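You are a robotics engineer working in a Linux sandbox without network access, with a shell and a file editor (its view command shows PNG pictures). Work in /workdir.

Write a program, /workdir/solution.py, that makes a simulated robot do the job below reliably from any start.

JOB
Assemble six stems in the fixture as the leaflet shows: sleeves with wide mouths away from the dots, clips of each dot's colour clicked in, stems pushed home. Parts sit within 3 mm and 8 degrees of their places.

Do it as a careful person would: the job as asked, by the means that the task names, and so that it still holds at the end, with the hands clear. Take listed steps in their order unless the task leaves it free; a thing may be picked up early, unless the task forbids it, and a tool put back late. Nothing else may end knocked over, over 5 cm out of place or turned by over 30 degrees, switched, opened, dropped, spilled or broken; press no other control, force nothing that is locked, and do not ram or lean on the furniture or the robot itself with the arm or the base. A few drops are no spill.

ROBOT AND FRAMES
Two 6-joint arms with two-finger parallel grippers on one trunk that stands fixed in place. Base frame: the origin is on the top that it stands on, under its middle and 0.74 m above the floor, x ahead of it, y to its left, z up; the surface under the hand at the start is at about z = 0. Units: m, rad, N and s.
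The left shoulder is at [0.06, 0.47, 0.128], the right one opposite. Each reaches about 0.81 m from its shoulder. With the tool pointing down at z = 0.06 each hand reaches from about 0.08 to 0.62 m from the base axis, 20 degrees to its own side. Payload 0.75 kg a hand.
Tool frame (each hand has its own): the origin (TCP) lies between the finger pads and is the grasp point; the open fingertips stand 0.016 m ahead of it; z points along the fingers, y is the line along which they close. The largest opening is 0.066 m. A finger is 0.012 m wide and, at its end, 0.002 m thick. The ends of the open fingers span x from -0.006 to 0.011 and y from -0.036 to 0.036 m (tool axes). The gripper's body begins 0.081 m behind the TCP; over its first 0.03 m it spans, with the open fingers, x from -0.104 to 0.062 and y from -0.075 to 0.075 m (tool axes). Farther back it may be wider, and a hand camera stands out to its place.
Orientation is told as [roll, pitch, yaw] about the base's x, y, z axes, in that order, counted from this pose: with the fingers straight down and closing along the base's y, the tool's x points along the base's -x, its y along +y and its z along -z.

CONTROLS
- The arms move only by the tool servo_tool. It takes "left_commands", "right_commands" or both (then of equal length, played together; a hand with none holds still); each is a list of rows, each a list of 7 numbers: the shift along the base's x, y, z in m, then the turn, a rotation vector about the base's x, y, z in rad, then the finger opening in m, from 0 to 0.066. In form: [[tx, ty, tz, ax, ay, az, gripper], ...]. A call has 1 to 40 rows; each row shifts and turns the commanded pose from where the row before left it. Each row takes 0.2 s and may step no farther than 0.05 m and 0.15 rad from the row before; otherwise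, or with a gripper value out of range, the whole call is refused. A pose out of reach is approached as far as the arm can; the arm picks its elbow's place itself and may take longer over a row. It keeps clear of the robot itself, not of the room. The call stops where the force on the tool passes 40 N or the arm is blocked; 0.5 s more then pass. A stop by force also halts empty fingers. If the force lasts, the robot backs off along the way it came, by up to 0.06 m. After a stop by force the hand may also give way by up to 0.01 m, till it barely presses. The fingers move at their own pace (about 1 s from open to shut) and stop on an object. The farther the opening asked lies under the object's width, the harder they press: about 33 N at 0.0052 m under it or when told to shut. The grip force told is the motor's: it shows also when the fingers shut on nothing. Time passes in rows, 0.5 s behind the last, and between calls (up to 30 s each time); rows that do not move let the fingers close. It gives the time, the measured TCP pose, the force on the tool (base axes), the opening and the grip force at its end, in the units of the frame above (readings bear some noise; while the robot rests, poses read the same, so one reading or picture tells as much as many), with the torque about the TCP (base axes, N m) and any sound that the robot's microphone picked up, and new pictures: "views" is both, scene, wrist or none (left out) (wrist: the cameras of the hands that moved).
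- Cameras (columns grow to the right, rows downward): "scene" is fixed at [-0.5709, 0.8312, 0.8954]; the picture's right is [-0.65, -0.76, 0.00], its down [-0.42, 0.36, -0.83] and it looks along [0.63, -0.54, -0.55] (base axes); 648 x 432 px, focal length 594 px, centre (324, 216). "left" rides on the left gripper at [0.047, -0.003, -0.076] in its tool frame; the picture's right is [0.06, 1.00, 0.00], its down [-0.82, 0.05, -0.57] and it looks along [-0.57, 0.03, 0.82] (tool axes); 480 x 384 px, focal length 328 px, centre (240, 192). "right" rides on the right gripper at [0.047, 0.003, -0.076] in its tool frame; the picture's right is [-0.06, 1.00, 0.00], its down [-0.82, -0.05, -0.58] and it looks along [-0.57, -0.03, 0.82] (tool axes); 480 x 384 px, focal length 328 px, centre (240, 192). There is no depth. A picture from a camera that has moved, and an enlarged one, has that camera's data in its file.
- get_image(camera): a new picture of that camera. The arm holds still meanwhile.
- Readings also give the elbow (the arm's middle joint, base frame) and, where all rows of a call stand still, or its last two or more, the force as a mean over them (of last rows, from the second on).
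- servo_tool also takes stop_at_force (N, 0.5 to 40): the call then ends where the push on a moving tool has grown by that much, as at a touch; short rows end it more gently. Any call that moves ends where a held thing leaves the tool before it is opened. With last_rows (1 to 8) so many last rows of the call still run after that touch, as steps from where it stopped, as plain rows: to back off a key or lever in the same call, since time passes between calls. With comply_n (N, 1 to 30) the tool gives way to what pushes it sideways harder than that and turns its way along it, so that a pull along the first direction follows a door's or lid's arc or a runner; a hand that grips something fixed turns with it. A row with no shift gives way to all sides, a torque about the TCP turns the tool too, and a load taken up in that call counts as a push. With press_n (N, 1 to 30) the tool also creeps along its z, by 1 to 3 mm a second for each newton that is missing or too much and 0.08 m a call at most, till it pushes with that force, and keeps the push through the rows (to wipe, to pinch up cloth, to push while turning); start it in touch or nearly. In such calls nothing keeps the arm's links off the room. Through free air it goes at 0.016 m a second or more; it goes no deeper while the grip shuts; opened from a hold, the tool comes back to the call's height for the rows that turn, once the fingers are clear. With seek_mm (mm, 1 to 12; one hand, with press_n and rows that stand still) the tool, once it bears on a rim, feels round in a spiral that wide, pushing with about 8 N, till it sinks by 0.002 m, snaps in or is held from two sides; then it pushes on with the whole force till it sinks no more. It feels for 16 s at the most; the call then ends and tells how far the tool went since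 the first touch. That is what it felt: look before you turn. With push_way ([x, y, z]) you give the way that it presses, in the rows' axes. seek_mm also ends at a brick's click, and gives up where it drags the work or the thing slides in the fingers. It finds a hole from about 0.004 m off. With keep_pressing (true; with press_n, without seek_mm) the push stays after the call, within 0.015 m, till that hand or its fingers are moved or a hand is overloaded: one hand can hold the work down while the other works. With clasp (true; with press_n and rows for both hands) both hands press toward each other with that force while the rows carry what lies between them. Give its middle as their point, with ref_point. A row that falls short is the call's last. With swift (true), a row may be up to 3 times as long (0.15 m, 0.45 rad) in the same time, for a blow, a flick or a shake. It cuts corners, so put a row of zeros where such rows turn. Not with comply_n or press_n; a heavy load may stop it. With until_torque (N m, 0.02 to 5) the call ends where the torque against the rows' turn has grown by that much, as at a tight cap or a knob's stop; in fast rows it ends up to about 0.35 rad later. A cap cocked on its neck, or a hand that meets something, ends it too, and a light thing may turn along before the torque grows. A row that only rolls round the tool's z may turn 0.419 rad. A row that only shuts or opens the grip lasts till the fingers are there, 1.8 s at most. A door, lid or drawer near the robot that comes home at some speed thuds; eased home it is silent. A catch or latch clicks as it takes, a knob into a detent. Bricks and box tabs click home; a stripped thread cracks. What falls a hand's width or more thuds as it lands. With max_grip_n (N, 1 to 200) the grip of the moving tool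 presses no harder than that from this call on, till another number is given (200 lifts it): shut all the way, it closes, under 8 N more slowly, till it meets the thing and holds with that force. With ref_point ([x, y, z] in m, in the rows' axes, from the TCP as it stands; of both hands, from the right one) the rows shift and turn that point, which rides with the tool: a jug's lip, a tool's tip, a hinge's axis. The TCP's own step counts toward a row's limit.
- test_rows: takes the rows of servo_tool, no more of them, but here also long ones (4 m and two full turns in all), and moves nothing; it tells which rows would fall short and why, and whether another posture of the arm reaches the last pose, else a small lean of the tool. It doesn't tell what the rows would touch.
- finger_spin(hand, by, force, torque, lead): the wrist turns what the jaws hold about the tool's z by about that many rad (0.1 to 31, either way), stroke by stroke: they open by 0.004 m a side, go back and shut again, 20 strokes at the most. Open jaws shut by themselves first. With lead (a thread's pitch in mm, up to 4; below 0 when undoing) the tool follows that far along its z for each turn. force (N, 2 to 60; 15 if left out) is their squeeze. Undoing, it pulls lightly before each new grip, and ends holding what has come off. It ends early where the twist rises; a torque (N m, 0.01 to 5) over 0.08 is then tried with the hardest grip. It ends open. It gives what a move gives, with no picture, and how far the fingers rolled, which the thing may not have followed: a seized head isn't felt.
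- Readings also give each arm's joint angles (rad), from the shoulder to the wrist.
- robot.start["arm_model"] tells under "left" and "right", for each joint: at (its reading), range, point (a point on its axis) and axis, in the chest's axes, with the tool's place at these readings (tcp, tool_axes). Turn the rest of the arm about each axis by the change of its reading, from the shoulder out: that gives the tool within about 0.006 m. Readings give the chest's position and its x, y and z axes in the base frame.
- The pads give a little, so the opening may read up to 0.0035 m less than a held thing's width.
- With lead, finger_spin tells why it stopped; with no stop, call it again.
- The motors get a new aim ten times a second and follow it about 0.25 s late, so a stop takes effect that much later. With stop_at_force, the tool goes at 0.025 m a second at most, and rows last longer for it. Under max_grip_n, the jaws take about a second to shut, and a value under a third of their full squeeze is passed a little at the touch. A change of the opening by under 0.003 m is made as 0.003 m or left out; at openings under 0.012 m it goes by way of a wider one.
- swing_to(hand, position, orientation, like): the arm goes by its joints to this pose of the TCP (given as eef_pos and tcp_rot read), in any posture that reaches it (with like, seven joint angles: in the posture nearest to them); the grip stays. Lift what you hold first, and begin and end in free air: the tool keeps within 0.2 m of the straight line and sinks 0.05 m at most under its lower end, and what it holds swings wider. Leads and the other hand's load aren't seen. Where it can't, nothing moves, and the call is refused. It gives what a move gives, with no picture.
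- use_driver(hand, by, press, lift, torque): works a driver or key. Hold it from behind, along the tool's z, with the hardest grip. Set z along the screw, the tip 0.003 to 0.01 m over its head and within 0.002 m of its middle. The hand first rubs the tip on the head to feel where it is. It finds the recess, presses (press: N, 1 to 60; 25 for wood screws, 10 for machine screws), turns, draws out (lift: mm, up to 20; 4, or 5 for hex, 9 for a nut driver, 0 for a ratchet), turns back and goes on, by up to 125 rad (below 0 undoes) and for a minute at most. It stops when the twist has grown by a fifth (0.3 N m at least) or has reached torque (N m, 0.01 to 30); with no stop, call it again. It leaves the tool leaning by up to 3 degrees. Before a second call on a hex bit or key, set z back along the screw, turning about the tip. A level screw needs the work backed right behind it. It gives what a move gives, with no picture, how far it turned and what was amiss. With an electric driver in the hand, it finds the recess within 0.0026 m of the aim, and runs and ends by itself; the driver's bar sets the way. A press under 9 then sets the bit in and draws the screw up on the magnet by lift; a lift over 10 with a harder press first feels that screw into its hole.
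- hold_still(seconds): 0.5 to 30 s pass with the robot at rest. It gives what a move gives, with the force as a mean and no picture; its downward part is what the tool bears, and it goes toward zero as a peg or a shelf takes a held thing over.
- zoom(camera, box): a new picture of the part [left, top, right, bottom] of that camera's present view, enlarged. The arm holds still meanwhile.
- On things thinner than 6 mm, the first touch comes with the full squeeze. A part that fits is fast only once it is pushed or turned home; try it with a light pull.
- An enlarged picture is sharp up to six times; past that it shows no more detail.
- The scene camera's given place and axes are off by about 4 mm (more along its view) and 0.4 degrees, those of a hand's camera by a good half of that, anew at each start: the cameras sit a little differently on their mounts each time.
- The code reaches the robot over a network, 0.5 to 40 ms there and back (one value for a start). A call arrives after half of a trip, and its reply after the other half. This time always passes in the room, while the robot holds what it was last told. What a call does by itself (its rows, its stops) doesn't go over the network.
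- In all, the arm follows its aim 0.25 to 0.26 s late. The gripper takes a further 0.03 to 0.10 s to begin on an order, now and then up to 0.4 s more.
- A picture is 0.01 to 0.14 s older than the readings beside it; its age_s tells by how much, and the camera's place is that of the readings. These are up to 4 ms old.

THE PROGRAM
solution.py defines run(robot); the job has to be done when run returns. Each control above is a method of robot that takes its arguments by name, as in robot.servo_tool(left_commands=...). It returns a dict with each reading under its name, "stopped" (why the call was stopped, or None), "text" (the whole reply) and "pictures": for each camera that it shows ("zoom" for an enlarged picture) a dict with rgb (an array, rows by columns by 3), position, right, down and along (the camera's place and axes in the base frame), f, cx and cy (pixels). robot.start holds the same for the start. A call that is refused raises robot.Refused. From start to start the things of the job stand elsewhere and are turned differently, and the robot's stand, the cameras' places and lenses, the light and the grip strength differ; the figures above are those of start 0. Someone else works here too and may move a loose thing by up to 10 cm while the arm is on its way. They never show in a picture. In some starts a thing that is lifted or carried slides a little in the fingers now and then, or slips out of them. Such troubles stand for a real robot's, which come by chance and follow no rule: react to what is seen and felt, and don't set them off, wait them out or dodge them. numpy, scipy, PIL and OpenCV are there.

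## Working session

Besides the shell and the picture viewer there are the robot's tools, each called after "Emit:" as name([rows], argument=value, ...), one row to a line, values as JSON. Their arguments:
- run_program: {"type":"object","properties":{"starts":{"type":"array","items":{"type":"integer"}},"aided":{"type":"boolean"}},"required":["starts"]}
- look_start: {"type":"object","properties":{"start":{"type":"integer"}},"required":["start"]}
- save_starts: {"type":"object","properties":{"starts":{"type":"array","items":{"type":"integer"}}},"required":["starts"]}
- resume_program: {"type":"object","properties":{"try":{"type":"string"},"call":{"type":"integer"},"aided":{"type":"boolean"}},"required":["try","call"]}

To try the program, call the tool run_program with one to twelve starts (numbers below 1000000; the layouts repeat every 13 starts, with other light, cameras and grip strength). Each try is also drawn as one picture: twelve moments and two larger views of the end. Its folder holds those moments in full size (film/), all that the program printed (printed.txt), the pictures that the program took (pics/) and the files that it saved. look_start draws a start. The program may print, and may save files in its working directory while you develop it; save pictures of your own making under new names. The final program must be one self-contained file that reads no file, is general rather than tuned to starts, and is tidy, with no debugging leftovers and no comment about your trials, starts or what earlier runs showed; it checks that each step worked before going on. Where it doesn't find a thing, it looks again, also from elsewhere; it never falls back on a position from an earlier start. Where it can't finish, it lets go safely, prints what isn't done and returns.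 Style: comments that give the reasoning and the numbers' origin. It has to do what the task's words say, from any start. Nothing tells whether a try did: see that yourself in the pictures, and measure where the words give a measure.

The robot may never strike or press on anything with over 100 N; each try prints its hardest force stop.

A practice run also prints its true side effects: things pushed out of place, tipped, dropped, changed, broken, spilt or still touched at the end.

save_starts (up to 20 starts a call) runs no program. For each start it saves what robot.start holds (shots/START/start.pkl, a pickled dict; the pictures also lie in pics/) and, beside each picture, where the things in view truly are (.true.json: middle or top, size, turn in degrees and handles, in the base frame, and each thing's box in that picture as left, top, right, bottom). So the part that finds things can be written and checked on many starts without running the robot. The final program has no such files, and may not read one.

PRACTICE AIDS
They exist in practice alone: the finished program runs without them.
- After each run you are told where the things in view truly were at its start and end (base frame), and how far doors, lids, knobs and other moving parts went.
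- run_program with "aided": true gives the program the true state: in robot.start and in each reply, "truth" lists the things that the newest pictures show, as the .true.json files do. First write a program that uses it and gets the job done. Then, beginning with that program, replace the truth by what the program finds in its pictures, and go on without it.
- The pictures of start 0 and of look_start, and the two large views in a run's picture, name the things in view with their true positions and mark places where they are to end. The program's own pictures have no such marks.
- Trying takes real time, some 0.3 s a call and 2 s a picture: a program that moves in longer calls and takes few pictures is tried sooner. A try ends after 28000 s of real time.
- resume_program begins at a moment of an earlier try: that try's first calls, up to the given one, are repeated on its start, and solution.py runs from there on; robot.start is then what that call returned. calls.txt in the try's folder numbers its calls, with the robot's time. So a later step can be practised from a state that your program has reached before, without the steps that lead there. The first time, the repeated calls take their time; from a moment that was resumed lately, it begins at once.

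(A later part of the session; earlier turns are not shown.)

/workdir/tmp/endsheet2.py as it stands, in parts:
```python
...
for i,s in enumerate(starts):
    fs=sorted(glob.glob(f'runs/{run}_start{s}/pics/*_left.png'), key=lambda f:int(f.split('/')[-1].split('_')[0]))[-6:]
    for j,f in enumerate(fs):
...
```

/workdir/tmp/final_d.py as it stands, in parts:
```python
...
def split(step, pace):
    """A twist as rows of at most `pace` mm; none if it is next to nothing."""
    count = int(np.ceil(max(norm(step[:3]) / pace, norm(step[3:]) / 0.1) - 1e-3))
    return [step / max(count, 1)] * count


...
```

Emit:
run_program(starts=[536,537,538,539,540,541,542,543,544,545,546,547])

```text
start 536: the program ran to its end; ended at 1348 s after 900 calls; force stops 0; side effects: none; picture: runs/099_start536/film.png
truly, at the start (base frame, m): large grey sleeve middle [0.507, -0.415, 0.013], turned -106.0 degrees; thick orange stem middle [0.267, 0.216, 0.006], turned -79.0 degrees; large grey sleeve middle [0.285, -0.46, 0.013], turned 99.0 degrees; thick orange stem middle [0.106, 0.294, 0.006], turned -112.0 degrees; large grey sleeve middle [0.368, -0.251, 0.013], turned -110.0 degrees; thick orange stem middle [0.325, 0.276, 0.006], turned -88.0 degrees; large grey sleeve middle [0.409, -0.4, 0.013], turned -53.0 degrees; thick orange stem middle [0.38, 0.224, 0.006], turned -85.0 degrees; large grey sleeve middle [0.638, -0.296, 0.013], turned -16.0 degrees; thick orange stem middle [0.447, 0.331, 0.006], turned -94.0 degrees; large grey sleeve middle [0.444, -0.265, 0.013], turned -91.0 degrees; thick orange stem middle [0.64, 0.337, 0.006], turned -54.0 degrees; leaflet middle [0.634, 0.002, 0.133], turned -90.0 degrees; clip board middle [0.147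, -0.288, 0.008], turned -70.0 degrees
truly, at the end (base frame, m): large grey sleeve middle [0.294, 0.001, 0.043], turned -90.0 degrees; thick orange stem middle [0.484, -0.031, 0.04], turned -90.0 degrees; large grey sleeve middle [0.246, 0.001, 0.043], turned -90.0 degrees; thick orange stem middle [0.436, -0.032, 0.04], turned -90.0 degrees; large grey sleeve middle [0.437, 0.001, 0.043], turned -90.0 degrees; thick orange stem middle [0.388, -0.032, 0.04], turned -90.0 degrees; large grey sleeve middle [0.342, 0.001, 0.043], turned -90.0 degrees; thick orange stem middle [0.342, -0.031, 0.04], turned -90.0 degrees; large grey sleeve middle [0.485, 0.001, 0.043], turned -90.0 degrees; thick orange stem middle [0.246, -0.031, 0.04], turned -90.0 degrees; large grey sleeve middle [0.389, 0.001, 0.043], turned -90.0 degrees; thick orange stem middle [0.294, -0.031, 0.04], turned -90.0 degrees; red clip middle [0.246, -0.002, 0.055], turned -90.0 degrees; blue clip middle [0.294, -0.002, 0.055], turned -90.0 degrees; green clip middle [0.437, -0.002, 0.055], turned -91.0 degrees; blue clip middle [0.389, -0.002, 0.055], turned -90.0 degrees
All six stems are assembled.

start 537: the program ran to its end; ended at 1344 s after 881 calls; force stops 0; side effects: none; picture: runs/099_start537/film.png
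truly, at the start (base frame, m): large grey sleeve middle [0.272, -0.191, 0.013], turned -84.0 degrees; thick orange stem middle [0.206, 0.293, 0.006], turned -91.0 degrees; large grey sleeve middle [0.0, -0.272, 0.013], turned 98.0 degrees; thick orange stem middle [0.245, 0.304, 0.006], turned -90.0 degrees; large grey sleeve middle [0.494, -0.407, 0.013], turned 162.0 degrees; thick orange stem middle [0.097, 0.195, 0.006], turned 129.0 degrees; large grey sleeve middle [0.405, -0.497, 0.013], turned -14.0 degrees; thick orange stem middle [0.312, 0.252, 0.006], turned -93.0 degrees; large grey sleeve middle [0.389, -0.231, 0.013], turned -32.0 degrees; thick orange stem middle [0.374, 0.32, 0.006], turned -95.0 degrees; large grey sleeve middle [0.294, -0.335, 0.013], turned 179.0 degrees; thick orange stem middle [0.483, 0.374, 0.006], turned 114.0 degrees; clip board middle [0.178, -0.273, 0.008], turned -93.0 degrees; cordless inspection lamp middle [0.051, 0.739, 0.238], turned -145.0 degrees; cordless inspection lamp switch middle [0.054, 0.654, 0.032], slid to -0.0 (shut 0.0, open 0.002)
truly, at the end (base frame, m): large grey sleeve middle [0.388, 0.001, 0.043], turned -90.0 degrees; thick orange stem middle [0.436, -0.032, 0.04], turned -90.0 degrees; large grey sleeve middle [0.436, 0.001, 0.043], turned -90.0 degrees; thick orange stem middle [0.196, -0.031, 0.04], turned -90.0 degrees; large grey sleeve middle [0.34, 0.001, 0.043], turned -90.0 degrees; thick orange stem middle [0.243, -0.031, 0.04], turned -90.0 degrees; large grey sleeve middle [0.195, 0.001, 0.043], turned -90.0 degrees; thick orange stem middle [0.389, -0.032, 0.04], turned -90.0 degrees; large grey sleeve middle [0.292, 0.001, 0.043], turned -90.0 degrees; thick orange stem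 middle [0.339, -0.031, 0.04], turned -90.0 degrees; large grey sleeve middle [0.243, 0.001, 0.043], turned -90.0 degrees; thick orange stem middle [0.291, -0.031, 0.04], turned -90.0 degrees; red clip middle [0.195, -0.002, 0.055], turned -90.0 degrees; blue clip middle [0.243, -0.002, 0.055], turned -90.0 degrees; red clip middle [0.436, -0.002, 0.055], turned -90.0 degrees; clip board middle [0.178, -0.273, 0.008], turned -93.0 degrees
truly, parts that move: cordless inspection lamp switch slides from 0 (shut) to 2 (open) mm: -0 at the start, -0 to -0 on the way, -0 at the end
Bay 3: the clip has not clicked in.
Bay 3: the fingers did not close on the green clip.
Bay 3: the fingers did not close on the green clip.
All six stems are assembled.

start 538: the program ran to its end; ended at 1606 s after 1085 calls; force stops 0; side effects: none; picture: runs/099_start538/film.png
truly, at the start (base frame, m): large grey sleeve middle [0.366, -0.23, 0.013], turned -104.0 degrees; thick orange stem middle [0.153, 0.221, 0.006], turned -61.0 degrees; large grey sleeve middle [0.311, -0.489, 0.013], turned 24.0 degrees; thick orange stem middle [0.271, 0.249, 0.006], turned -100.0 degrees; large grey sleeve middle [0.263, -0.361, 0.013], turned 73.0 degrees; thick orange stem middle [0.551, 0.349, 0.006], turned 43.0 degrees; large grey sleeve middle [0.333, -0.357, 0.013], turned -93.0 degrees; thick orange stem middle [0.335, 0.223, 0.006], turned -96.0 degrees; large grey sleeve middle [0.458, -0.407, 0.013], turned 95.0 degrees; thick orange stem middle [0.391, 0.304, 0.006], turned -87.0 degrees; large grey sleeve middle [0.498, -0.278, 0.013], turned 176.0 degrees; thick orange stem middle [0.43, 0.306, 0.006], turned -90.0 degrees; blue clip middle [0.174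, -0.239, 0.02], turned -100.0 degrees; green clip middle [0.16, -0.314, 0.02], turned -100.0 degrees; blue clip middle [0.167, -0.276, 0.02], turned -100.0 degrees; green clip middle [0.153, -0.351, 0.02], turned -100.0 degrees
truly, at the end (base frame, m): large grey sleeve middle [0.436, 0.001, 0.043], turned -90.0 degrees; thick orange stem middle [0.436, -0.031, 0.04], turned -90.0 degrees; large grey sleeve middle [0.292, 0.001, 0.043], turned -90.0 degrees; thick orange stem middle [0.194, -0.031, 0.04], turned -90.0 degrees; large grey sleeve middle [0.243, 0.001, 0.043], turned -90.0 degrees; thick orange stem middle [0.244, -0.031, 0.04], turned -90.0 degrees; large grey sleeve middle [0.338, 0.001, 0.043], turned -90.0 degrees; thick orange stem middle [0.387, -0.031, 0.04], turned -90.0 degrees; large grey sleeve middle [0.387, 0.001, 0.043], turned -90.0 degrees; thick orange stem middle [0.339, -0.031, 0.04], turned -90.0 degrees; large grey sleeve middle [0.195, 0.001, 0.043], turned -90.0 degrees; thick orange stem middle [0.292, -0.031, 0.04], turned -90.0 degrees; red clip middle [0.195, -0.002, 0.055], turned -90.0 degrees; blue clip middle [0.338, -0.002, 0.055], turned -91.0 degrees; green clip middle [0.387, -0.002, 0.055], turned -92.0 degrees; blue clip middle [0.243, -0.002, 0.055], turned -91.0 degrees
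Bay 1: the sleeve does not sit in its cradle.
Bay 4: the sleeve is caught on the posts.
Bay 4: the sleeve has turned in the fingers.
Bay 5: the sleeve does not sit in its cradle.
Bay 2: the clip has not clicked in.
Bay 2: the clip has not clicked in.
Bay 2: the fingers did not close on the blue clip.
All six stems are assembled.

start 539: the program ran to its end; ended at 1291 s after 861 calls; force stops 0; side effects: none; picture: runs/099_start539/film.png
truly, at the start (base frame, m): large grey sleeve middle [0.097, -0.259, 0.013], turned -104.0 degrees; thick orange stem middle [0.121, 0.318, 0.006], turned -147.0 degrees; large grey sleeve middle [0.241, -0.484, 0.013], turned 41.0 degrees; thick orange stem middle [0.143, 0.177, 0.006], turned 8.0 degrees; large grey sleeve middle [0.084, -0.012, 0.013], turned -95.0 degrees; thick orange stem middle [0.29, 0.297, 0.006], turned -91.0 degrees; large grey sleeve middle [0.327, -0.377, 0.013], turned 5.0 degrees; thick orange stem middle [0.34, 0.246, 0.006], turned -83.0 degrees; large grey sleeve middle [0.6, -0.349, 0.013], turned 52.0 degrees; thick orange stem middle [0.385, 0.297, 0.006], turned -89.0 degrees; large grey sleeve middle [0.419, -0.268, 0.013], turned 85.0 degrees; thick orange stem middle [0.453, 0.243, 0.006], turned -90.0 degrees; clip board middle [0.215, -0.249, 0.008], turned -88.0 degrees
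truly, at the end (base frame, m): large grey sleeve middle [0.435, 0.001, 0.043], turned -90.0 degrees; thick orange stem middle [0.436, -0.031, 0.04], turned -90.0 degrees; large grey sleeve middle [0.292, 0.001, 0.043], turned -90.0 degrees; thick orange stem middle [0.388, -0.031, 0.04], turned -90.0 degrees; large grey sleeve middle [0.196, 0.001, 0.043], turned -90.0 degrees; thick orange stem middle [0.196, -0.031, 0.04], turned -90.0 degrees; large grey sleeve middle [0.388, 0.001, 0.043], turned -90.0 degrees; thick orange stem middle [0.291, -0.031, 0.04], turned -90.0 degrees; large grey sleeve middle [0.244, 0.001, 0.043], turned -90.0 degrees; thick orange stem middle [0.34, -0.031, 0.04], turned -90.0 degrees; large grey sleeve middle [0.339, 0.001, 0.043], turned -90.0 degrees; thick orange stem middle [0.244, -0.031, 0.04], turned -90.0 degrees; red clip middle [0.196, -0.002, 0.055], turned -91.0 degrees; blue clip middle [0.339, -0.002, 0.055], turned -91.0 degrees; blue clip middle [0.244, -0.002, 0.055], turned -90.0 degrees; green clip middle [0.292, -0.002, 0.055], turned -92.0 degrees
Bay 1: the sleeve has slipped out.
Bay 3: the clip has not clicked in.
All six stems are assembled.

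start 540: the program ran to its end; ended at 1171 s after 811 calls; force stops 0; side effects: none; picture: runs/099_start540/film.png
truly, at the start (base frame, m): large grey sleeve middle [0.34, -0.191, 0.013], turned -87.0 degrees; thick orange stem middle [0.214, 0.333, 0.006], turned -96.0 degrees; large grey sleeve middle [0.303, -0.414, 0.013], turned 54.0 degrees; thick orange stem middle [0.147, 0.191, 0.006], turned -98.0 degrees; large grey sleeve middle [0.426, -0.428, 0.013], turned 1.0 degrees; thick orange stem middle [0.292, 0.357, 0.006], turned -86.0 degrees; large grey sleeve middle [-0.004, -0.236, 0.013], turned 74.0 degrees; thick orange stem middle [0.34, 0.399, 0.006], turned -94.0 degrees; large grey sleeve middle [0.432, -0.166, 0.013], turned -64.0 degrees; thick orange stem middle [0.385, 0.297, 0.006], turned -89.0 degrees; large grey sleeve middle [0.473, -0.281, 0.013], turned -168.0 degrees; thick orange stem middle [0.489, 0.413, 0.006], turned -91.0 degrees; red clip middle [0.211, -0.206, 0.02], turned -96.0 degrees; clip board middle [0.2, -0.3, 0.008], turned -96.0 degrees; cordless inspection lamp middle [0.051, 0.739, 0.238], turned -145.0 degrees
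truly, at the end (base frame, m): large grey sleeve middle [0.387, 0.001, 0.043], turned -90.0 degrees; thick orange stem middle [0.435, -0.032, 0.04], turned -90.0 degrees; large grey sleeve middle [0.292, 0.001, 0.043], turned -90.0 degrees; thick orange stem middle [0.195, -0.031, 0.04], turned -90.0 degrees; large grey sleeve middle [0.244, 0.001, 0.043], turned -90.0 degrees; thick orange stem middle [0.339, -0.031, 0.04], turned -90.0 degrees; large grey sleeve middle [0.435, 0.001, 0.043], turned -90.0 degrees; thick orange stem middle [0.291, -0.031, 0.04], turned -90.0 degrees; large grey sleeve middle [0.195, 0.001, 0.043], turned -90.0 degrees; thick orange stem middle [0.386, -0.031, 0.04], turned -90.0 degrees; large grey sleeve middle [0.34, 0.001, 0.043], turned -90.0 degrees; thick orange stem middle [0.244, -0.031, 0.04], turned -90.0 degrees; red clip middle [0.435, -0.002, 0.055], turned -88.0 degrees; blue clip middle [0.34, -0.002, 0.055], turned -90.0 degrees; blue clip middle [0.244, -0.002, 0.055], turned -91.0 degrees; green clip middle [0.292, -0.002, 0.055], turned -89.0 degrees
Bay 6: the left arm did not get there.
All six stems are assembled.

start 541: the program ran to its end; ended at 1230 s after 821 calls; force stops 0; side effects: none; picture: runs/099_start541/film.png
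truly, at the start (base frame, m): large grey sleeve middle [0.124, -0.053, 0.013], turned -92.0 degrees; thick orange stem middle [0.063, 0.258, 0.006], turned 161.0 degrees; large grey sleeve middle [0.513, -0.408, 0.013], turned 169.0 degrees; thick orange stem middle [0.483, 0.341, 0.006], turned 94.0 degrees; large grey sleeve middle [0.233, -0.137, 0.013], turned 1.0 degrees; thick orange stem middle [0.258, 0.307, 0.006], turned 86.0 degrees; large grey sleeve middle [0.412, -0.297, 0.013], turned -10.0 degrees; thick orange stem middle [0.352, 0.381, 0.006], turned -80.0 degrees; large grey sleeve middle [0.365, -0.173, 0.013], turned 132.0 degrees; thick orange stem middle [0.242, 0.121, 0.006], turned -167.0 degrees; large grey sleeve middle [-0.014, -0.213, 0.013], turned -111.0 degrees; thick orange stem middle [0.421, 0.288, 0.006], turned -90.0 degrees; clip board middle [0.211, -0.293, 0.008], turned -87.0 degrees; cordless inspection lamp middle [0.051, 0.739, 0.238], turned -145.0 degrees
truly, at the end (base frame, m): large grey sleeve middle [0.244, 0.001, 0.043], turned -90.0 degrees; thick orange stem middle [0.292, -0.031, 0.04], turned -90.0 degrees; large grey sleeve middle [0.339, 0.001, 0.043], turned -90.0 degrees; thick orange stem middle [0.243, -0.031, 0.04], turned -90.0 degrees; large grey sleeve middle [0.195, 0.001, 0.043], turned -90.0 degrees; thick orange stem middle [0.436, -0.031, 0.04], turned -90.0 degrees; large grey sleeve middle [0.291, 0.001, 0.043], turned -90.0 degrees; thick orange stem middle [0.387, -0.032, 0.04], turned -90.0 degrees; large grey sleeve middle [0.388, 0.001, 0.043], turned -90.0 degrees; thick orange stem middle [0.194, -0.031, 0.04], turned -90.0 degrees; large grey sleeve middle [0.436, 0.001, 0.043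], turned -90.0 degrees; thick orange stem middle [0.34, -0.031, 0.04], turned -90.0 degrees; red clip middle [0.436, -0.002, 0.055], turned -91.0 degrees; blue clip middle [0.244, -0.002, 0.055], turned -90.0 degrees; red clip middle [0.195, -0.002, 0.055], turned -89.0 degrees; clip board middle [0.211, -0.293, 0.008], turned -87.0 degrees
Bay 3: the right arm did not get there.
All six stems are assembled.

start 542: the program ran to its end; ended at 1192 s after 790 calls; force stops 0; side effects: none; picture: runs/099_start542/film.png
truly, at the start (base frame, m): large grey sleeve middle [0.327, -0.224, 0.013], turned -85.0 degrees; thick orange stem middle [0.268, 0.287, 0.006], turned -93.0 degrees; large grey sleeve middle [0.479, -0.308, 0.013], turned 93.0 degrees; thick orange stem middle [0.078, 0.176, 0.006], turned -110.0 degrees; large grey sleeve middle [0.433, -0.175, 0.013], turned 3.0 degrees; thick orange stem middle [0.338, 0.295, 0.006], turned -75.0 degrees; large grey sleeve middle [0.069, -0.139, 0.013], turned -172.0 degrees; thick orange stem middle [0.287, 0.117, 0.006], turned -169.0 degrees; large grey sleeve middle [0.581, -0.301, 0.013], turned -158.0 degrees; thick orange stem middle [0.457, 0.25, 0.006], turned -83.0 degrees; large grey sleeve middle [0.493, -0.45, 0.013], turned -60.0 degrees; thick orange stem middle [0.564, 0.396, 0.006], turned -67.0 degrees; red clip middle [0.255, -0.173, 0.02], turned -93.0 degrees; blue clip middle [0.251, -0.249, 0.02], turned -93.0 degrees; green clip middle [0.247, -0.325, 0.02], turned -93.0 degrees; blue clip middle [0.249, -0.287, 0.02], turned -93.0 degrees
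truly, at the end (base frame, m): large grey sleeve middle [0.438, 0.001, 0.043], turned -90.0 degrees; thick orange stem middle [0.293, -0.031, 0.04], turned -90.0 degrees; large grey sleeve middle [0.293, 0.001, 0.043], turned -90.0 degrees; thick orange stem middle [0.485, -0.031, 0.04], turned -90.0 degrees; large grey sleeve middle [0.389, 0.001, 0.043], turned -90.0 degrees; thick orange stem middle [0.438, -0.031, 0.04], turned -90.0 degrees; large grey sleeve middle [0.485, 0.001, 0.043], turned -90.0 degrees; thick orange stem middle [0.246, -0.031, 0.04], turned -90.0 degrees; large grey sleeve middle [0.246, 0.001, 0.043], turned -90.0 degrees; thick orange stem middle [0.389, -0.031, 0.04], turned -90.0 degrees; large grey sleeve middle [0.341, 0.001, 0.043], turned -90.0 degrees; thick orange stem middle [0.341, -0.031, 0.04], turned -90.0 degrees; red clip middle [0.485, -0.002, 0.055], turned -92.0 degrees; blue clip middle [0.389, -0.002, 0.055], turned -92.0 degrees; green clip middle [0.341, -0.002, 0.055], turned -89.0 degrees; blue clip middle [0.293, -0.002, 0.055], turned -91.0 degrees
All six stems are assembled.

start 543: the program ran to its end; ended at 1244 s after 815 calls; force stops 0; side effects: none; picture: runs/099_start543/film.png
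truly, at the start (base frame, m): large grey sleeve middle [0.437, -0.165, 0.013], turned 161.0 degrees; thick orange stem middle [0.165, 0.209, 0.006], turned -171.0 degrees; large grey sleeve middle [0.443, -0.481, 0.013], turned 164.0 degrees; thick orange stem middle [0.18, 0.32, 0.006], turned -170.0 degrees; large grey sleeve middle [0.578, -0.33, 0.013], turned 145.0 degrees; thick orange stem middle [0.352, 0.216, 0.006], turned -88.0 degrees; large grey sleeve middle [0.332, -0.372, 0.013], turned -22.0 degrees; thick orange stem middle [0.61, 0.337, 0.006], turned -61.0 degrees; large grey sleeve middle [0.378, -0.253, 0.013], turned -3.0 degrees; thick orange stem middle [0.425, 0.277, 0.006], turned -79.0 degrees; large grey sleeve middle [0.259, -0.463, 0.013], turned -7.0 degrees; thick orange stem middle [0.491, 0.271, 0.006], turned -87.0 degrees; clip board middle [0.171, -0.3, 0.008], turned -80.0 degrees; cordless inspection lamp middle [0.1, 0.739, 0.238], turned -145.0 degrees
truly, at the end (base frame, m): large grey sleeve middle [0.437, 0.001, 0.043], turned -90.0 degrees; thick orange stem middle [0.486, -0.031, 0.04], turned -91.0 degrees; large grey sleeve middle [0.293, 0.001, 0.043], turned -90.0 degrees; thick orange stem middle [0.246, -0.031, 0.04], turned -90.0 degrees; large grey sleeve middle [0.341, 0.001, 0.043], turned -90.0 degrees; thick orange stem middle [0.437, -0.031, 0.04], turned -90.0 degrees; large grey sleeve middle [0.486, 0.001, 0.043], turned -90.0 degrees; thick orange stem middle [0.389, -0.031, 0.04], turned -90.0 degrees; large grey sleeve middle [0.389, 0.001, 0.043], turned -90.0 degrees; thick orange stem middle [0.342, -0.031, 0.04], turned -90.0 degrees; large grey sleeve middle [0.246, 0.001, 0.043], turned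 -90.0 degrees; thick orange stem middle [0.292, -0.031, 0.04], turned -90.0 degrees; red clip middle [0.486, -0.002, 0.055], turned -92.0 degrees; blue clip middle [0.293, -0.002, 0.055], turned -89.0 degrees; green clip middle [0.341, -0.002, 0.055], turned -90.0 degrees; red clip middle [0.246, -0.002, 0.055], turned -91.0 degrees
All six stems are assembled.

start 544: the program ran to its end; ended at 1274 s after 872 calls; force stops 0; side effects: none; picture: runs/099_start544/film.png
truly, at the start (base frame, m): large grey sleeve middle [0.286, -0.317, 0.013], turned -89.0 degrees; thick orange stem middle [0.12, 0.106, 0.006], turned -109.0 degrees; large grey sleeve middle [0.424, -0.494, 0.013], turned 14.0 degrees; thick orange stem middle [0.139, 0.348, 0.006], turned -1.0 degrees; large grey sleeve middle [0.314, -0.17, 0.013], turned 106.0 degrees; thick orange stem middle [0.298, 0.337, 0.006], turned -89.0 degrees; large grey sleeve middle [0.412, -0.265, 0.013], turned -111.0 degrees; thick orange stem middle [0.376, 0.203, 0.006], turned -83.0 degrees; large grey sleeve middle [0.112, -0.124, 0.013], turned -170.0 degrees; thick orange stem middle [0.489, 0.347, 0.006], turned -96.0 degrees; large grey sleeve middle [0.538, -0.356, 0.013], turned -140.0 degrees; thick orange stem middle [0.439, 0.307, 0.006], turned -91.0 degrees; clip board middle [0.202, -0.318, 0.008], turned -89.0 degrees
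truly, at the end (base frame, m): large grey sleeve middle [0.291, 0.001, 0.043], turned -90.0 degrees; thick orange stem middle [0.195, -0.031, 0.04], turned -90.0 degrees; large grey sleeve middle [0.244, 0.001, 0.043], turned -90.0 degrees; thick orange stem middle [0.436, -0.032, 0.04], turned -90.0 degrees; large grey sleeve middle [0.339, 0.001, 0.043], turned -90.0 degrees; thick orange stem middle [0.244, -0.031, 0.04], turned -90.0 degrees; large grey sleeve middle [0.436, 0.001, 0.043], turned -90.0 degrees; thick orange stem middle [0.292, -0.031, 0.04], turned -90.0 degrees; large grey sleeve middle [0.195, 0.001, 0.043], turned -90.0 degrees; thick orange stem middle [0.387, -0.031, 0.04], turned -90.0 degrees; large grey sleeve middle [0.387, 0.001, 0.043], turned -90.0 degrees; thick orange stem middle [0.34, -0.031, 0.04], turned -90.0 degrees; red clip middle [0.436, -0.002, 0.055], turned -92.0 degrees; green clip middle [0.291, -0.002, 0.055], turned -91.0 degrees; blue clip middle [0.244, -0.002, 0.055], turned -90.0 degrees; red clip middle [0.195, -0.002, 0.055], turned -91.0 degrees
Bay 2: the stem is stuck.
All six stems are assembled.

start 545: the program ran to its end; ended at 1583 s after 894 calls; force stops 0; side effects: none; picture: runs/099_start545/film.png
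truly, at the start (base frame, m): large grey sleeve middle [0.16, 0.09, 0.013], turned 22.0 degrees; thick orange stem middle [0.232, 0.296, 0.006], turned -92.0 degrees; large grey sleeve middle [0.21, -0.442, 0.013], turned -69.0 degrees; thick orange stem middle [0.286, 0.333, 0.006], turned -87.0 degrees; large grey sleeve middle [0.442, -0.167, 0.013], turned 39.0 degrees; thick orange stem middle [0.131, 0.272, 0.006], turned -109.0 degrees; large grey sleeve middle [0.382, -0.389, 0.013], turned 80.0 degrees; thick orange stem middle [0.342, 0.347, 0.006], turned -94.0 degrees; large grey sleeve middle [0.515, -0.35, 0.013], turned 2.0 degrees; thick orange stem middle [0.419, 0.236, 0.006], turned -90.0 degrees; large grey sleeve middle [0.479, -0.439, 0.013], turned -148.0 degrees; thick orange stem middle [0.55, 0.423, 0.006], turned -7.0 degrees; clip board middle [0.146, -0.231, 0.008], turned -73.0 degrees; cordless inspection lamp middle [0.101, 0.739, 0.238], turned -145.0 degrees; leaflet middle [0.628, -0.051, 0.133], turned -94.0 degrees
truly, at the end (base frame, m): large grey sleeve middle [0.245, 0.001, 0.043], turned -90.0 degrees; thick orange stem middle [0.245, -0.031, 0.04], turned -90.0 degrees; large grey sleeve middle [0.484, 0.002, 0.043], turned -90.0 degrees; thick orange stem middle [0.286, 0.333, 0.006], turned -87.0 degrees; large grey sleeve middle [0.293, 0.001, 0.043], turned -90.0 degrees; thick orange stem middle [0.131, 0.272, 0.006], turned -109.0 degrees; large grey sleeve middle [0.436, 0.002, 0.044], turned -91.0 degrees; thick orange stem middle [0.342, 0.347, 0.006], turned -94.0 degrees; large grey sleeve middle [0.389, 0.001, 0.043], turned -90.0 degrees; thick orange stem middle [0.419, 0.236, 0.006], turned -90.0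 degrees; large grey sleeve middle [0.341, 0.001, 0.043], turned -90.0 degrees; thick orange stem middle [0.55, 0.423, 0.006], turned -7.0 degrees; red clip middle [0.245, -0.002, 0.055], turned -93.0 degrees; blue clip middle [0.389, -0.002, 0.055], turned -91.0 degrees; green clip middle [0.425, -0.001, 0.053], turned -89.0 degrees; blue clip middle [0.293, -0.002, 0.055], turned -92.0 degrees
Bay 3: the right arm did not get there.
Bay 5: the clip has not clicked in.
Bay 5: the fingers did not close on the green clip.
Bay 5: the fingers did not close on the green clip.
Bay 5: the fingers did not close on the green clip.
Bay 5: the fingers did not close on the green clip.
Bay 5: the fingers did not close on the green clip.
Bay 5: the fingers did not close on the green clip.
Bay 5: the green clip has slipped out.
Bay 5: no green clip is to be found.
Giving up: bay 5 can't be finished.
Not done: bay 1 (last check), bay 2 (stem, last check), bay 3 (stem, last check), bay 4 (stem, last check), bay 5 (clip, stem, last check), bay 6 (clip, stem, last check).

start 546: the program ran to its end; ended at 1152 s after 787 calls; force stops 0; side effects: none; picture: runs/099_start546/film.png
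truly, at the start (base frame, m): large grey sleeve middle [0.15, -0.043, 0.013], turned -97.0 degrees; thick orange stem middle [0.12, 0.244, 0.006], turned -117.0 degrees; large grey sleeve middle [0.324, -0.347, 0.013], turned 94.0 degrees; thick orange stem middle [0.29, 0.396, 0.006], turned -93.0 degrees; large grey sleeve middle [0.423, -0.181, 0.013], turned 158.0 degrees; thick orange stem middle [0.339, 0.298, 0.006], turned -86.0 degrees; large grey sleeve middle [0.091, -0.27, 0.013], turned 151.0 degrees; thick orange stem middle [0.387, 0.274, 0.006], turned -94.0 degrees; large grey sleeve middle [0.515, -0.309, 0.013], turned -99.0 degrees; thick orange stem middle [0.432, 0.308, 0.006], turned -90.0 degrees; large grey sleeve middle [0.434, -0.407, 0.013], turned -80.0 degrees; thick orange stem middle [0.557, 0.338, 0.006], turned 38.0 degrees; red clip middle [0.255, -0.164, 0.02], turned -93.0 degrees; blue clip middle [0.251, -0.24, 0.02], turned -93.0 degrees; green clip middle [0.247, -0.316, 0.02], turned -93.0 degrees; blue clip middle [0.249, -0.278, 0.02], turned -93.0 degrees
truly, at the end (base frame, m): large grey sleeve middle [0.245, 0.001, 0.043], turned -90.0 degrees; thick orange stem middle [0.486, -0.031, 0.04], turned -90.0 degrees; large grey sleeve middle [0.438, 0.001, 0.043], turned -90.0 degrees; thick orange stem middle [0.438, -0.031, 0.04], turned -90.0 degrees; large grey sleeve middle [0.294, 0.001, 0.043], turned -90.0 degrees; thick orange stem middle [0.341, -0.031, 0.04], turned -90.0 degrees; large grey sleeve middle [0.485, 0.001, 0.043], turned -90.0 degrees; thick orange stem middle [0.245, -0.031, 0.04], turned -90.0 degrees; large grey sleeve middle [0.342, 0.001, 0.043], turned -90.0 degrees; thick orange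 stem middle [0.293, -0.031, 0.04], turned -90.0 degrees; large grey sleeve middle [0.389, 0.001, 0.043], turned -90.0 degrees; thick orange stem middle [0.389, -0.031, 0.04], turned -90.0 degrees; red clip middle [0.245, -0.002, 0.055], turned -90.0 degrees; blue clip middle [0.389, -0.002, 0.055], turned -89.0 degrees; green clip middle [0.342, -0.002, 0.055], turned -89.0 degrees; blue clip middle [0.294, -0.002, 0.055], turned -91.0 degrees
All six stems are assembled.

start 547: the program ran to its end; ended at 1154 s after 789 calls; force stops 0; side effects: none; picture: runs/099_start547/film.png
truly, at the start (base frame, m): large grey sleeve middle [0.074, -0.227, 0.013], turned -80.0 degrees; thick orange stem middle [0.154, 0.187, 0.006], turned 85.0 degrees; large grey sleeve middle [0.488, -0.247, 0.013], turned 178.0 degrees; thick orange stem middle [0.256, 0.204, 0.006], turned -73.0 degrees; large grey sleeve middle [0.309, -0.311, 0.013], turned 91.0 degrees; thick orange stem middle [0.324, 0.31, 0.006], turned -88.0 degrees; large grey sleeve middle [0.451, -0.364, 0.013], turned -81.0 degrees; thick orange stem middle [0.371, 0.349, 0.006], turned -86.0 degrees; large grey sleeve middle [0.455, -0.139, 0.013], turned -10.0 degrees; thick orange stem middle [0.42, 0.225, 0.006], turned -92.0 degrees; large grey sleeve middle [0.246, -0.498, 0.013], turned -120.0 degrees; thick orange stem middle [0.598, 0.342, 0.006], turned -114.0 degrees; red clip middle [0.242, -0.184, 0.02], turned -92.0 degrees; blue clip middle [0.239, -0.26, 0.02], turned -92.0 degrees; green clip middle [0.236, -0.335, 0.02], turned -92.0 degrees; blue clip middle [0.237, -0.297, 0.02], turned -92.0 degrees
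truly, at the end (base frame, m): large grey sleeve middle [0.486, 0.001, 0.043], turned -90.0 degrees; thick orange stem middle [0.245, -0.031, 0.04], turned -90.0 degrees; large grey sleeve middle [0.341, 0.001, 0.043], turned -90.0 degrees; thick orange stem middle [0.292, -0.031, 0.04], turned -90.0 degrees; large grey sleeve middle [0.437, 0.001, 0.043], turned -90.0 degrees; thick orange stem middle [0.437, -0.031, 0.04], turned -90.0 degrees; large grey sleeve middle [0.389, 0.001, 0.043], turned -90.0 degrees; thick orange stem middle [0.389, -0.031, 0.04], turned -90.0 degrees; large grey sleeve middle [0.245, 0.001, 0.043], turned -90.0 degrees; thick orange stem middle [0.341, -0.031, 0.04], turned -90.0 degrees; large grey sleeve middle [0.293, 0.001, 0.043], turned -90.0 degrees; thick orange stem middle [0.486, -0.031, 0.04], turned -90.0 degrees; red clip middle [0.486, -0.002, 0.055], turned -90.0 degrees; blue clip middle [0.389, -0.002, 0.055], turned -91.0 degrees; green clip middle [0.341, -0.002, 0.055], turned -90.0 degrees; blue clip middle [0.293, -0.002, 0.055], turned -90.0 degrees
All six stems are assembled.
```

```bash
cd /workdir; ls runs/099_start545/pics/*.png | awk -F/ '{print $NF}' | sort -n | sed 's/_left.png/L/;s/_right.png/R/;s/_zoom.png/z/' | tail -150 | tr '\n' ' '; python - <<'E'
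import cv2,numpy as np,glob
fs=sorted(glob.glob('runs/099_start545/pics/*.png'),key=lambda f:int(f.split('/')[-1].split('_')[0]))
fs=[f for f in fs if int(f.split('/')[-1].split('_')[0])>590][:48]
T=[]
for f in fs:
    im=cv2.resize(cv2.convertScaleAbs(cv2.imread(f),alpha=1.2),(250,200),interpolation=cv2.INTER_AREA); cv2.putText(im,f.split('/')[-1][:-4],(5,15),0,.5,(0,255,255),1); T.append(im)
while len(T)%8: T.append(T[0]*0)
cv2.imwrite('tmp/a.png',np.vstack([np.hstack(T[i:i+8]) for i in range(0,len(T),8)]))
E
sed -n '/    def identify/,/    def see_load/p' dev/p6_job.py | sed -n '1,45p;165,290p'
```

```text
468z 470z 480R 483R 494R 503z 505z 524z 526z 534R 537R 547R 561R 565z 569z 571z 583z 587z 590z 593z 596z 598z 613z 615z 624z 626z 636z 638z 640z 642z 645z 655z 657z 659z 673z 676z 678z 690L 692L 694L 696L 698L 700L 702L 704L 708R 710R 712R 714R 717R 719R 721R 723R 725R 728R 730R 734R 736R 738R 742L 744L 746L 748L 751L 753L 755L 757L 759L 761L 763L 766L 768L 770L 773R 775R 777R 781R 786R 788R 790R 792R 794R 796R 798R 800R 802R 804R 807L 809L 811L 813L 816L 818L 820L 822L 824L 826L 828L 831L 833L 835L 838R 840R 842R 844R 848R 850R 852R 854R 856R 859R 862R 867R 869R 871R 874L 876L 878L 880L 883L 885L 887L 889L 891L 893L 895L 898L 900L 902L 905R 907R 909R 911R 914R 916R 918R 920R 922R 925R 927R 931R 933R 935R 938L 941L 943L 945L 948L 950L 952L     def identify(self, arm, picture, part, loose, habit=1.05):
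        """The best sighting of a part near its pose, any way round and in any rest; on the rail
        it can only be upright. Where two fit about equally, it is taken to be upright, and by
        the factor `habit` to lie as it was believed to."""
        nestled = part.floor is None and part.shape is not ROD
        blockers = self.blockers(arm, part.pose[0, 3]) + [(FIXTURE, np.eye(4))] if nestled else []
        rests = part.kind.rests[:1] if part.floor == RAIL else part.kind.rests
        sightings = [(arm.sight(picture, part.shape, part.ground @ turn(z=end * DEG), loose, blockers, rest),
                      (1.1 if rest is rests[0] else 1) * (habit if rest is part.rest and not end else 1))
                     for rest in rests for end in range(0, 360, 90 if part.small else 180)]
        return max(sightings, key=lambda pair: pair[0].merit * pair[1])[0]

    def see_rack(self, arm, picture, point):
        """The rack's pose, if it shows clearly under this point. It is light and may get shoved."""
        for patch in picture.patches(arm.camera, "wood", 230, 50, BOARD):
            if (np.abs(apply(inv(patch), point)[:2]) < (140, 45)).all():
                # A patch's heading comes in steps of 11 degrees, more than one fit can bridge.
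                rack = max((arm.sight(picture, RACK, level(patch, 0) @ turn(z=yaw * DEG), spread(15, 4, 0, 0, 0, 2))
                            for yaw in (-4, 0, 4)), key=lambda sighting: sighting.merit)
                clear = rack.score > 0.7 and rack.whole > 0.5
                if clear or not self.plan.rack:     # a rough idea of an obstacle is better than none
                    self.plan.rack = [(rack.pose, *box) for box in RACK.boxes]
                if clear:
                    return rack.pose
        return None

    def clip_at(self, arm, picture, kind, patch):
        """The clip that shows as this patch. Its size tells little of its height, so it lies
        where the line of sight meets the rail, the board, the fixture's plate or the table."""
        rail, board, plate, table = (Part(kind, arm.lifted(patch, floor), floor) for floor in (RAIL, BOARD, PLATE, 0))
        if clearance(level(plate.pose, 0)[None, :3, 3], self.plan.bench[:1]) < 0:
            return plate
        ring = [(15 * np.cos(a), 15 * np.sin(a), -3) for a in np.arange(16) * np.pi / 8]
        wood = picture.share("wood", apply(inv(arm.camera) @ rail.pose, ring))
        rack = self.see_rack(arm, picture, rail.pose[:3, 3]) if wood else None
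        if rack is None:
            return rail if wood > 0.5 else table
        return next((part for part, outline in ((rail, (115, 5.5)), (board, (116, 26)))
                     if (np.abs((inv(rack) @ part.pose)[:2, 3]) < outline).all()), table)

    def part_at(self, arm, picture, kind, patch):
        """The part that shows as this patch, or None if there can't be one."""
        plan, part = self.plan, Part(kind, patch, 0)
        if kind is STEM and clearance(apply(part.pose, kind.shape.core), plan.bench[:1]).min() < 0:
            return Part(kind, arm.lifted(patch, BEAM))      # it leans on the fixture, or lies across it
        """A part of this kind, and the grasp and arm to fit it with, or else to move it. First
        come those that are perched or have tumbled, or lie close to the fixture, which is the
        more in the way the fuller it gets; then the awkward ones, since the near bays leave more choice."""
        plan, holds, options = self.plan, self.holds[kind.name], []
        for part in [part for part in plan.loose if part.kind is kind]:
            grasp, arm = plan.useful_grasp(part, holds, 8)
            close = abs(part.pose[1, 3]) < 170
            urgency = 200 * (part.floor is None) + 100 * (not part.upright) + 50 * part.handled + 30 * close
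            options.append((urgency + (grasp.cost if arm else -1), part, grasp, arm))
        for _, part, grasp, arm in sorted(options, key=lambda option: -option[0]):
            if arm is None:
                # There are few places that both arms reach, so the one that can fit it had better move it.
                spares = makeshifts(kind) + lug_grasps(part)
                grasp, arm = plan.grasp(part, {arm: [spare._replace(cost=spare.cost + 6 * (not holds[arm])) for spare in spares]
                                               for arm in self.arms})
            if arm:
                return part, grasp, arm
            plan.loose.remove(part)
        return None

    def pick(self, part, grasp, arm):
        """One try at taking a part. It is looked at twice on the way down, as it may have been moved."""
        planned, rest, arm.opening = part.frame, part.rest, 66.0
        self.travel(arm, self.plan.above(arm, planned @ grasp.hand))
        # How far it may be off in height, roll and pitch. A clip's size tells little of its
        # height, a stem's outline little of its roll.
        perched = {"sleeve": (2, 8, 4), "stem": (15, 0.5, 10)}.get(part.kind.name, (0.3, 8, 8))
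        tilts = perched if part.floor is None else (0.3, 0.5, 0.3)
        for first in (True, False):
            picture = arm.picture(part.pose[:3, 3] if part.small else None)
            if first:
                # Among the fixture's many edges a wrong way round fits more easily by chance. And
                # two viewpoints that disagree must not send the hand to and fro for ever.
                habit = (2 if part.floor is None else 1.05) + 0.2 * part.looks
                part.looks += 1
                place = arm.believe(self.identify(arm, picture, part, spread(7, 7, *tilts, 4 + 4 * part.small), habit))
            else:
                lie = inv(part.frame) @ part.pose
                place = arm.believe(arm.sight(picture, part.shape, part.frame, spread(2, 2, *tilts, 2), (), lie))
            if place is None:
                self.plan.loose.remove(part)
                arm.bad_poses.append(arm.hand)
                return self.find_lost(arm, part.kind, part.pose)
            part.put(centred(picture, arm.camera, place) if part.shape is ROD and first else place)
            if (part.rest is not rest or not near(part.frame, planned, spread(15, 15, 15, 8, 8, 8))
                    or self.plan.cost(arm, [part.frame @ grasp.hand]) == np.inf):
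                return None         # to be planned anew
            if first:
                arm.go(part.frame @ grasp.hand @ shift(z=-30))
        self.close_on(part, grasp, arm)

    def close_on(self, part, grasp, arm):
        kind, hand = part.kind, part.frame @ grasp.hand
        part.score = 0          # it may get shoved now, so any later sighting of it is better
        arm.opening = grasp.opening
        for back in (16, 9):
            if not arm.resting:
                arm.go(hand @ shift(z=-back), 8)
        # A thin rod's picture tells little about its height, so the table is felt for instead.
        # A perched one is taken up to 5 mm deeper than it seems to need.
        if not arm.settle(hand @ shift(z=-9), (3, 6) if kind is STEM else (1.5, 3)):
            raise Mishap(f"something is in the way to the {kind.name}")
        if kind is STEM:
            arm.feel(hand[:3, 2], 12 if part.floor is None else 20)
            if part.floor == 0:
                part.pose = shift(z=apply(arm.hand, fingers(grasp.opening))[:, 2].min() - 0.3) @ part.pose
        else:
            arm.go(hand, 8)
            arm.settle(hand, (1.5, 1.2))
            # A slanting finger may meet the table early; that will do for a thick part.
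            if arm.hand[2, 3] - hand[2, 3] > kind.width / 4:
                raise Mishap(f"the fingers don't get down beside the {kind.name}")
        # A clip weighs next to nothing. Should it slip under the full squeeze, it would shoot off the table.
        arm.grip(0, 8 if part.small else 200)
        if not (kind.fits(arm.width) if grasp.square else arm.holding):
            arm.grip(grasp.opening)
            raise Mishap(f"the fingers did not close on the {kind.name}")
        self.plan.loose.remove(part)
        # A perched clip's tilt is seen no better than to 10 degrees, which is more than it really has.
        place = part.frame @ pose(part.rest[:3, :3]) if part.small else part.pose
        arm.take(part, pinched(kind, inv(arm.hand) @ place), grasp)
        if part.shape is ROD and abs(part.pose[2, 0]) > np.sin(4 * DEG):
            # Its upper end may be in a sleeve's mouth, though by 30 mm at most on such a slant.
            hand = shift(*level(part.pose)[:3, 0] * -45 * np.sign(part.pose[2, 0])) @ arm.hand
            arm.go(hand, 8)
        arm.go(shift(z=16) @ arm.hand, 15)
        arm.go(self.plan.above(arm, hand), 25)

    def put_down(self, arm, holds):
        """Lay the load down, if possible where it can be taken with one of these holds."""
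        part = holds and self.plan.handy_spot(arm, holds) or self.plan.handy_spot(arm, None)
        if part is None:
            raise Mishap(f"there is no room to put the {arm.load.kind.name} down")
        hand = part.pose @ inv(arm.held)
        self.travel(arm, self.plan.above(arm, hand))
        arm.go(hand @ shift(z=-20), 25)
        arm.check_grip()
        for z, pace in ((8.5, 8), (3.5, 4)):
            if not arm.resting:
                arm.go(shift(z=z) @ hand, pace)
        arm.settle(shift(z=0.5) @ hand, (6, 1), 3)
        # It has to be looked for if it has landed on something, or if its ends were never seen.
        as_planned = gap(hand, arm.hand)[2] < 5 and arm.load.shape is not ROD
        if as_planned:
            part.handled = True
            self.plan.loose.append(part)
        self.let_go(arm, 30)
        if not as_planned:
            self.look_for(arm, part.kind, part.pose[:3, 3])

    def fetch(self, kind, places):
        """The arm that holds a part of this kind ready for these places; it fetches one unless
        it still does. One that has given trouble twice is put down and taken afresh."""
        self.holds[kind.name] = self.plan.holds(kind, places)
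        for _ in range(16):
            arm = self.busy
            if arm.load and arm.load.kind is kind and arm.grasp.square and arm.troubles < 2:
                return arm
            if arm.load:
                self.put_down(arm, self.holds[arm.load.kind.name])
            choice = self.choose(kind)
            if choice:
                self.pick(*choice)
            else:
                self.search(kind)
        raise Mishap(f"no {kind.name} can be taken")
```

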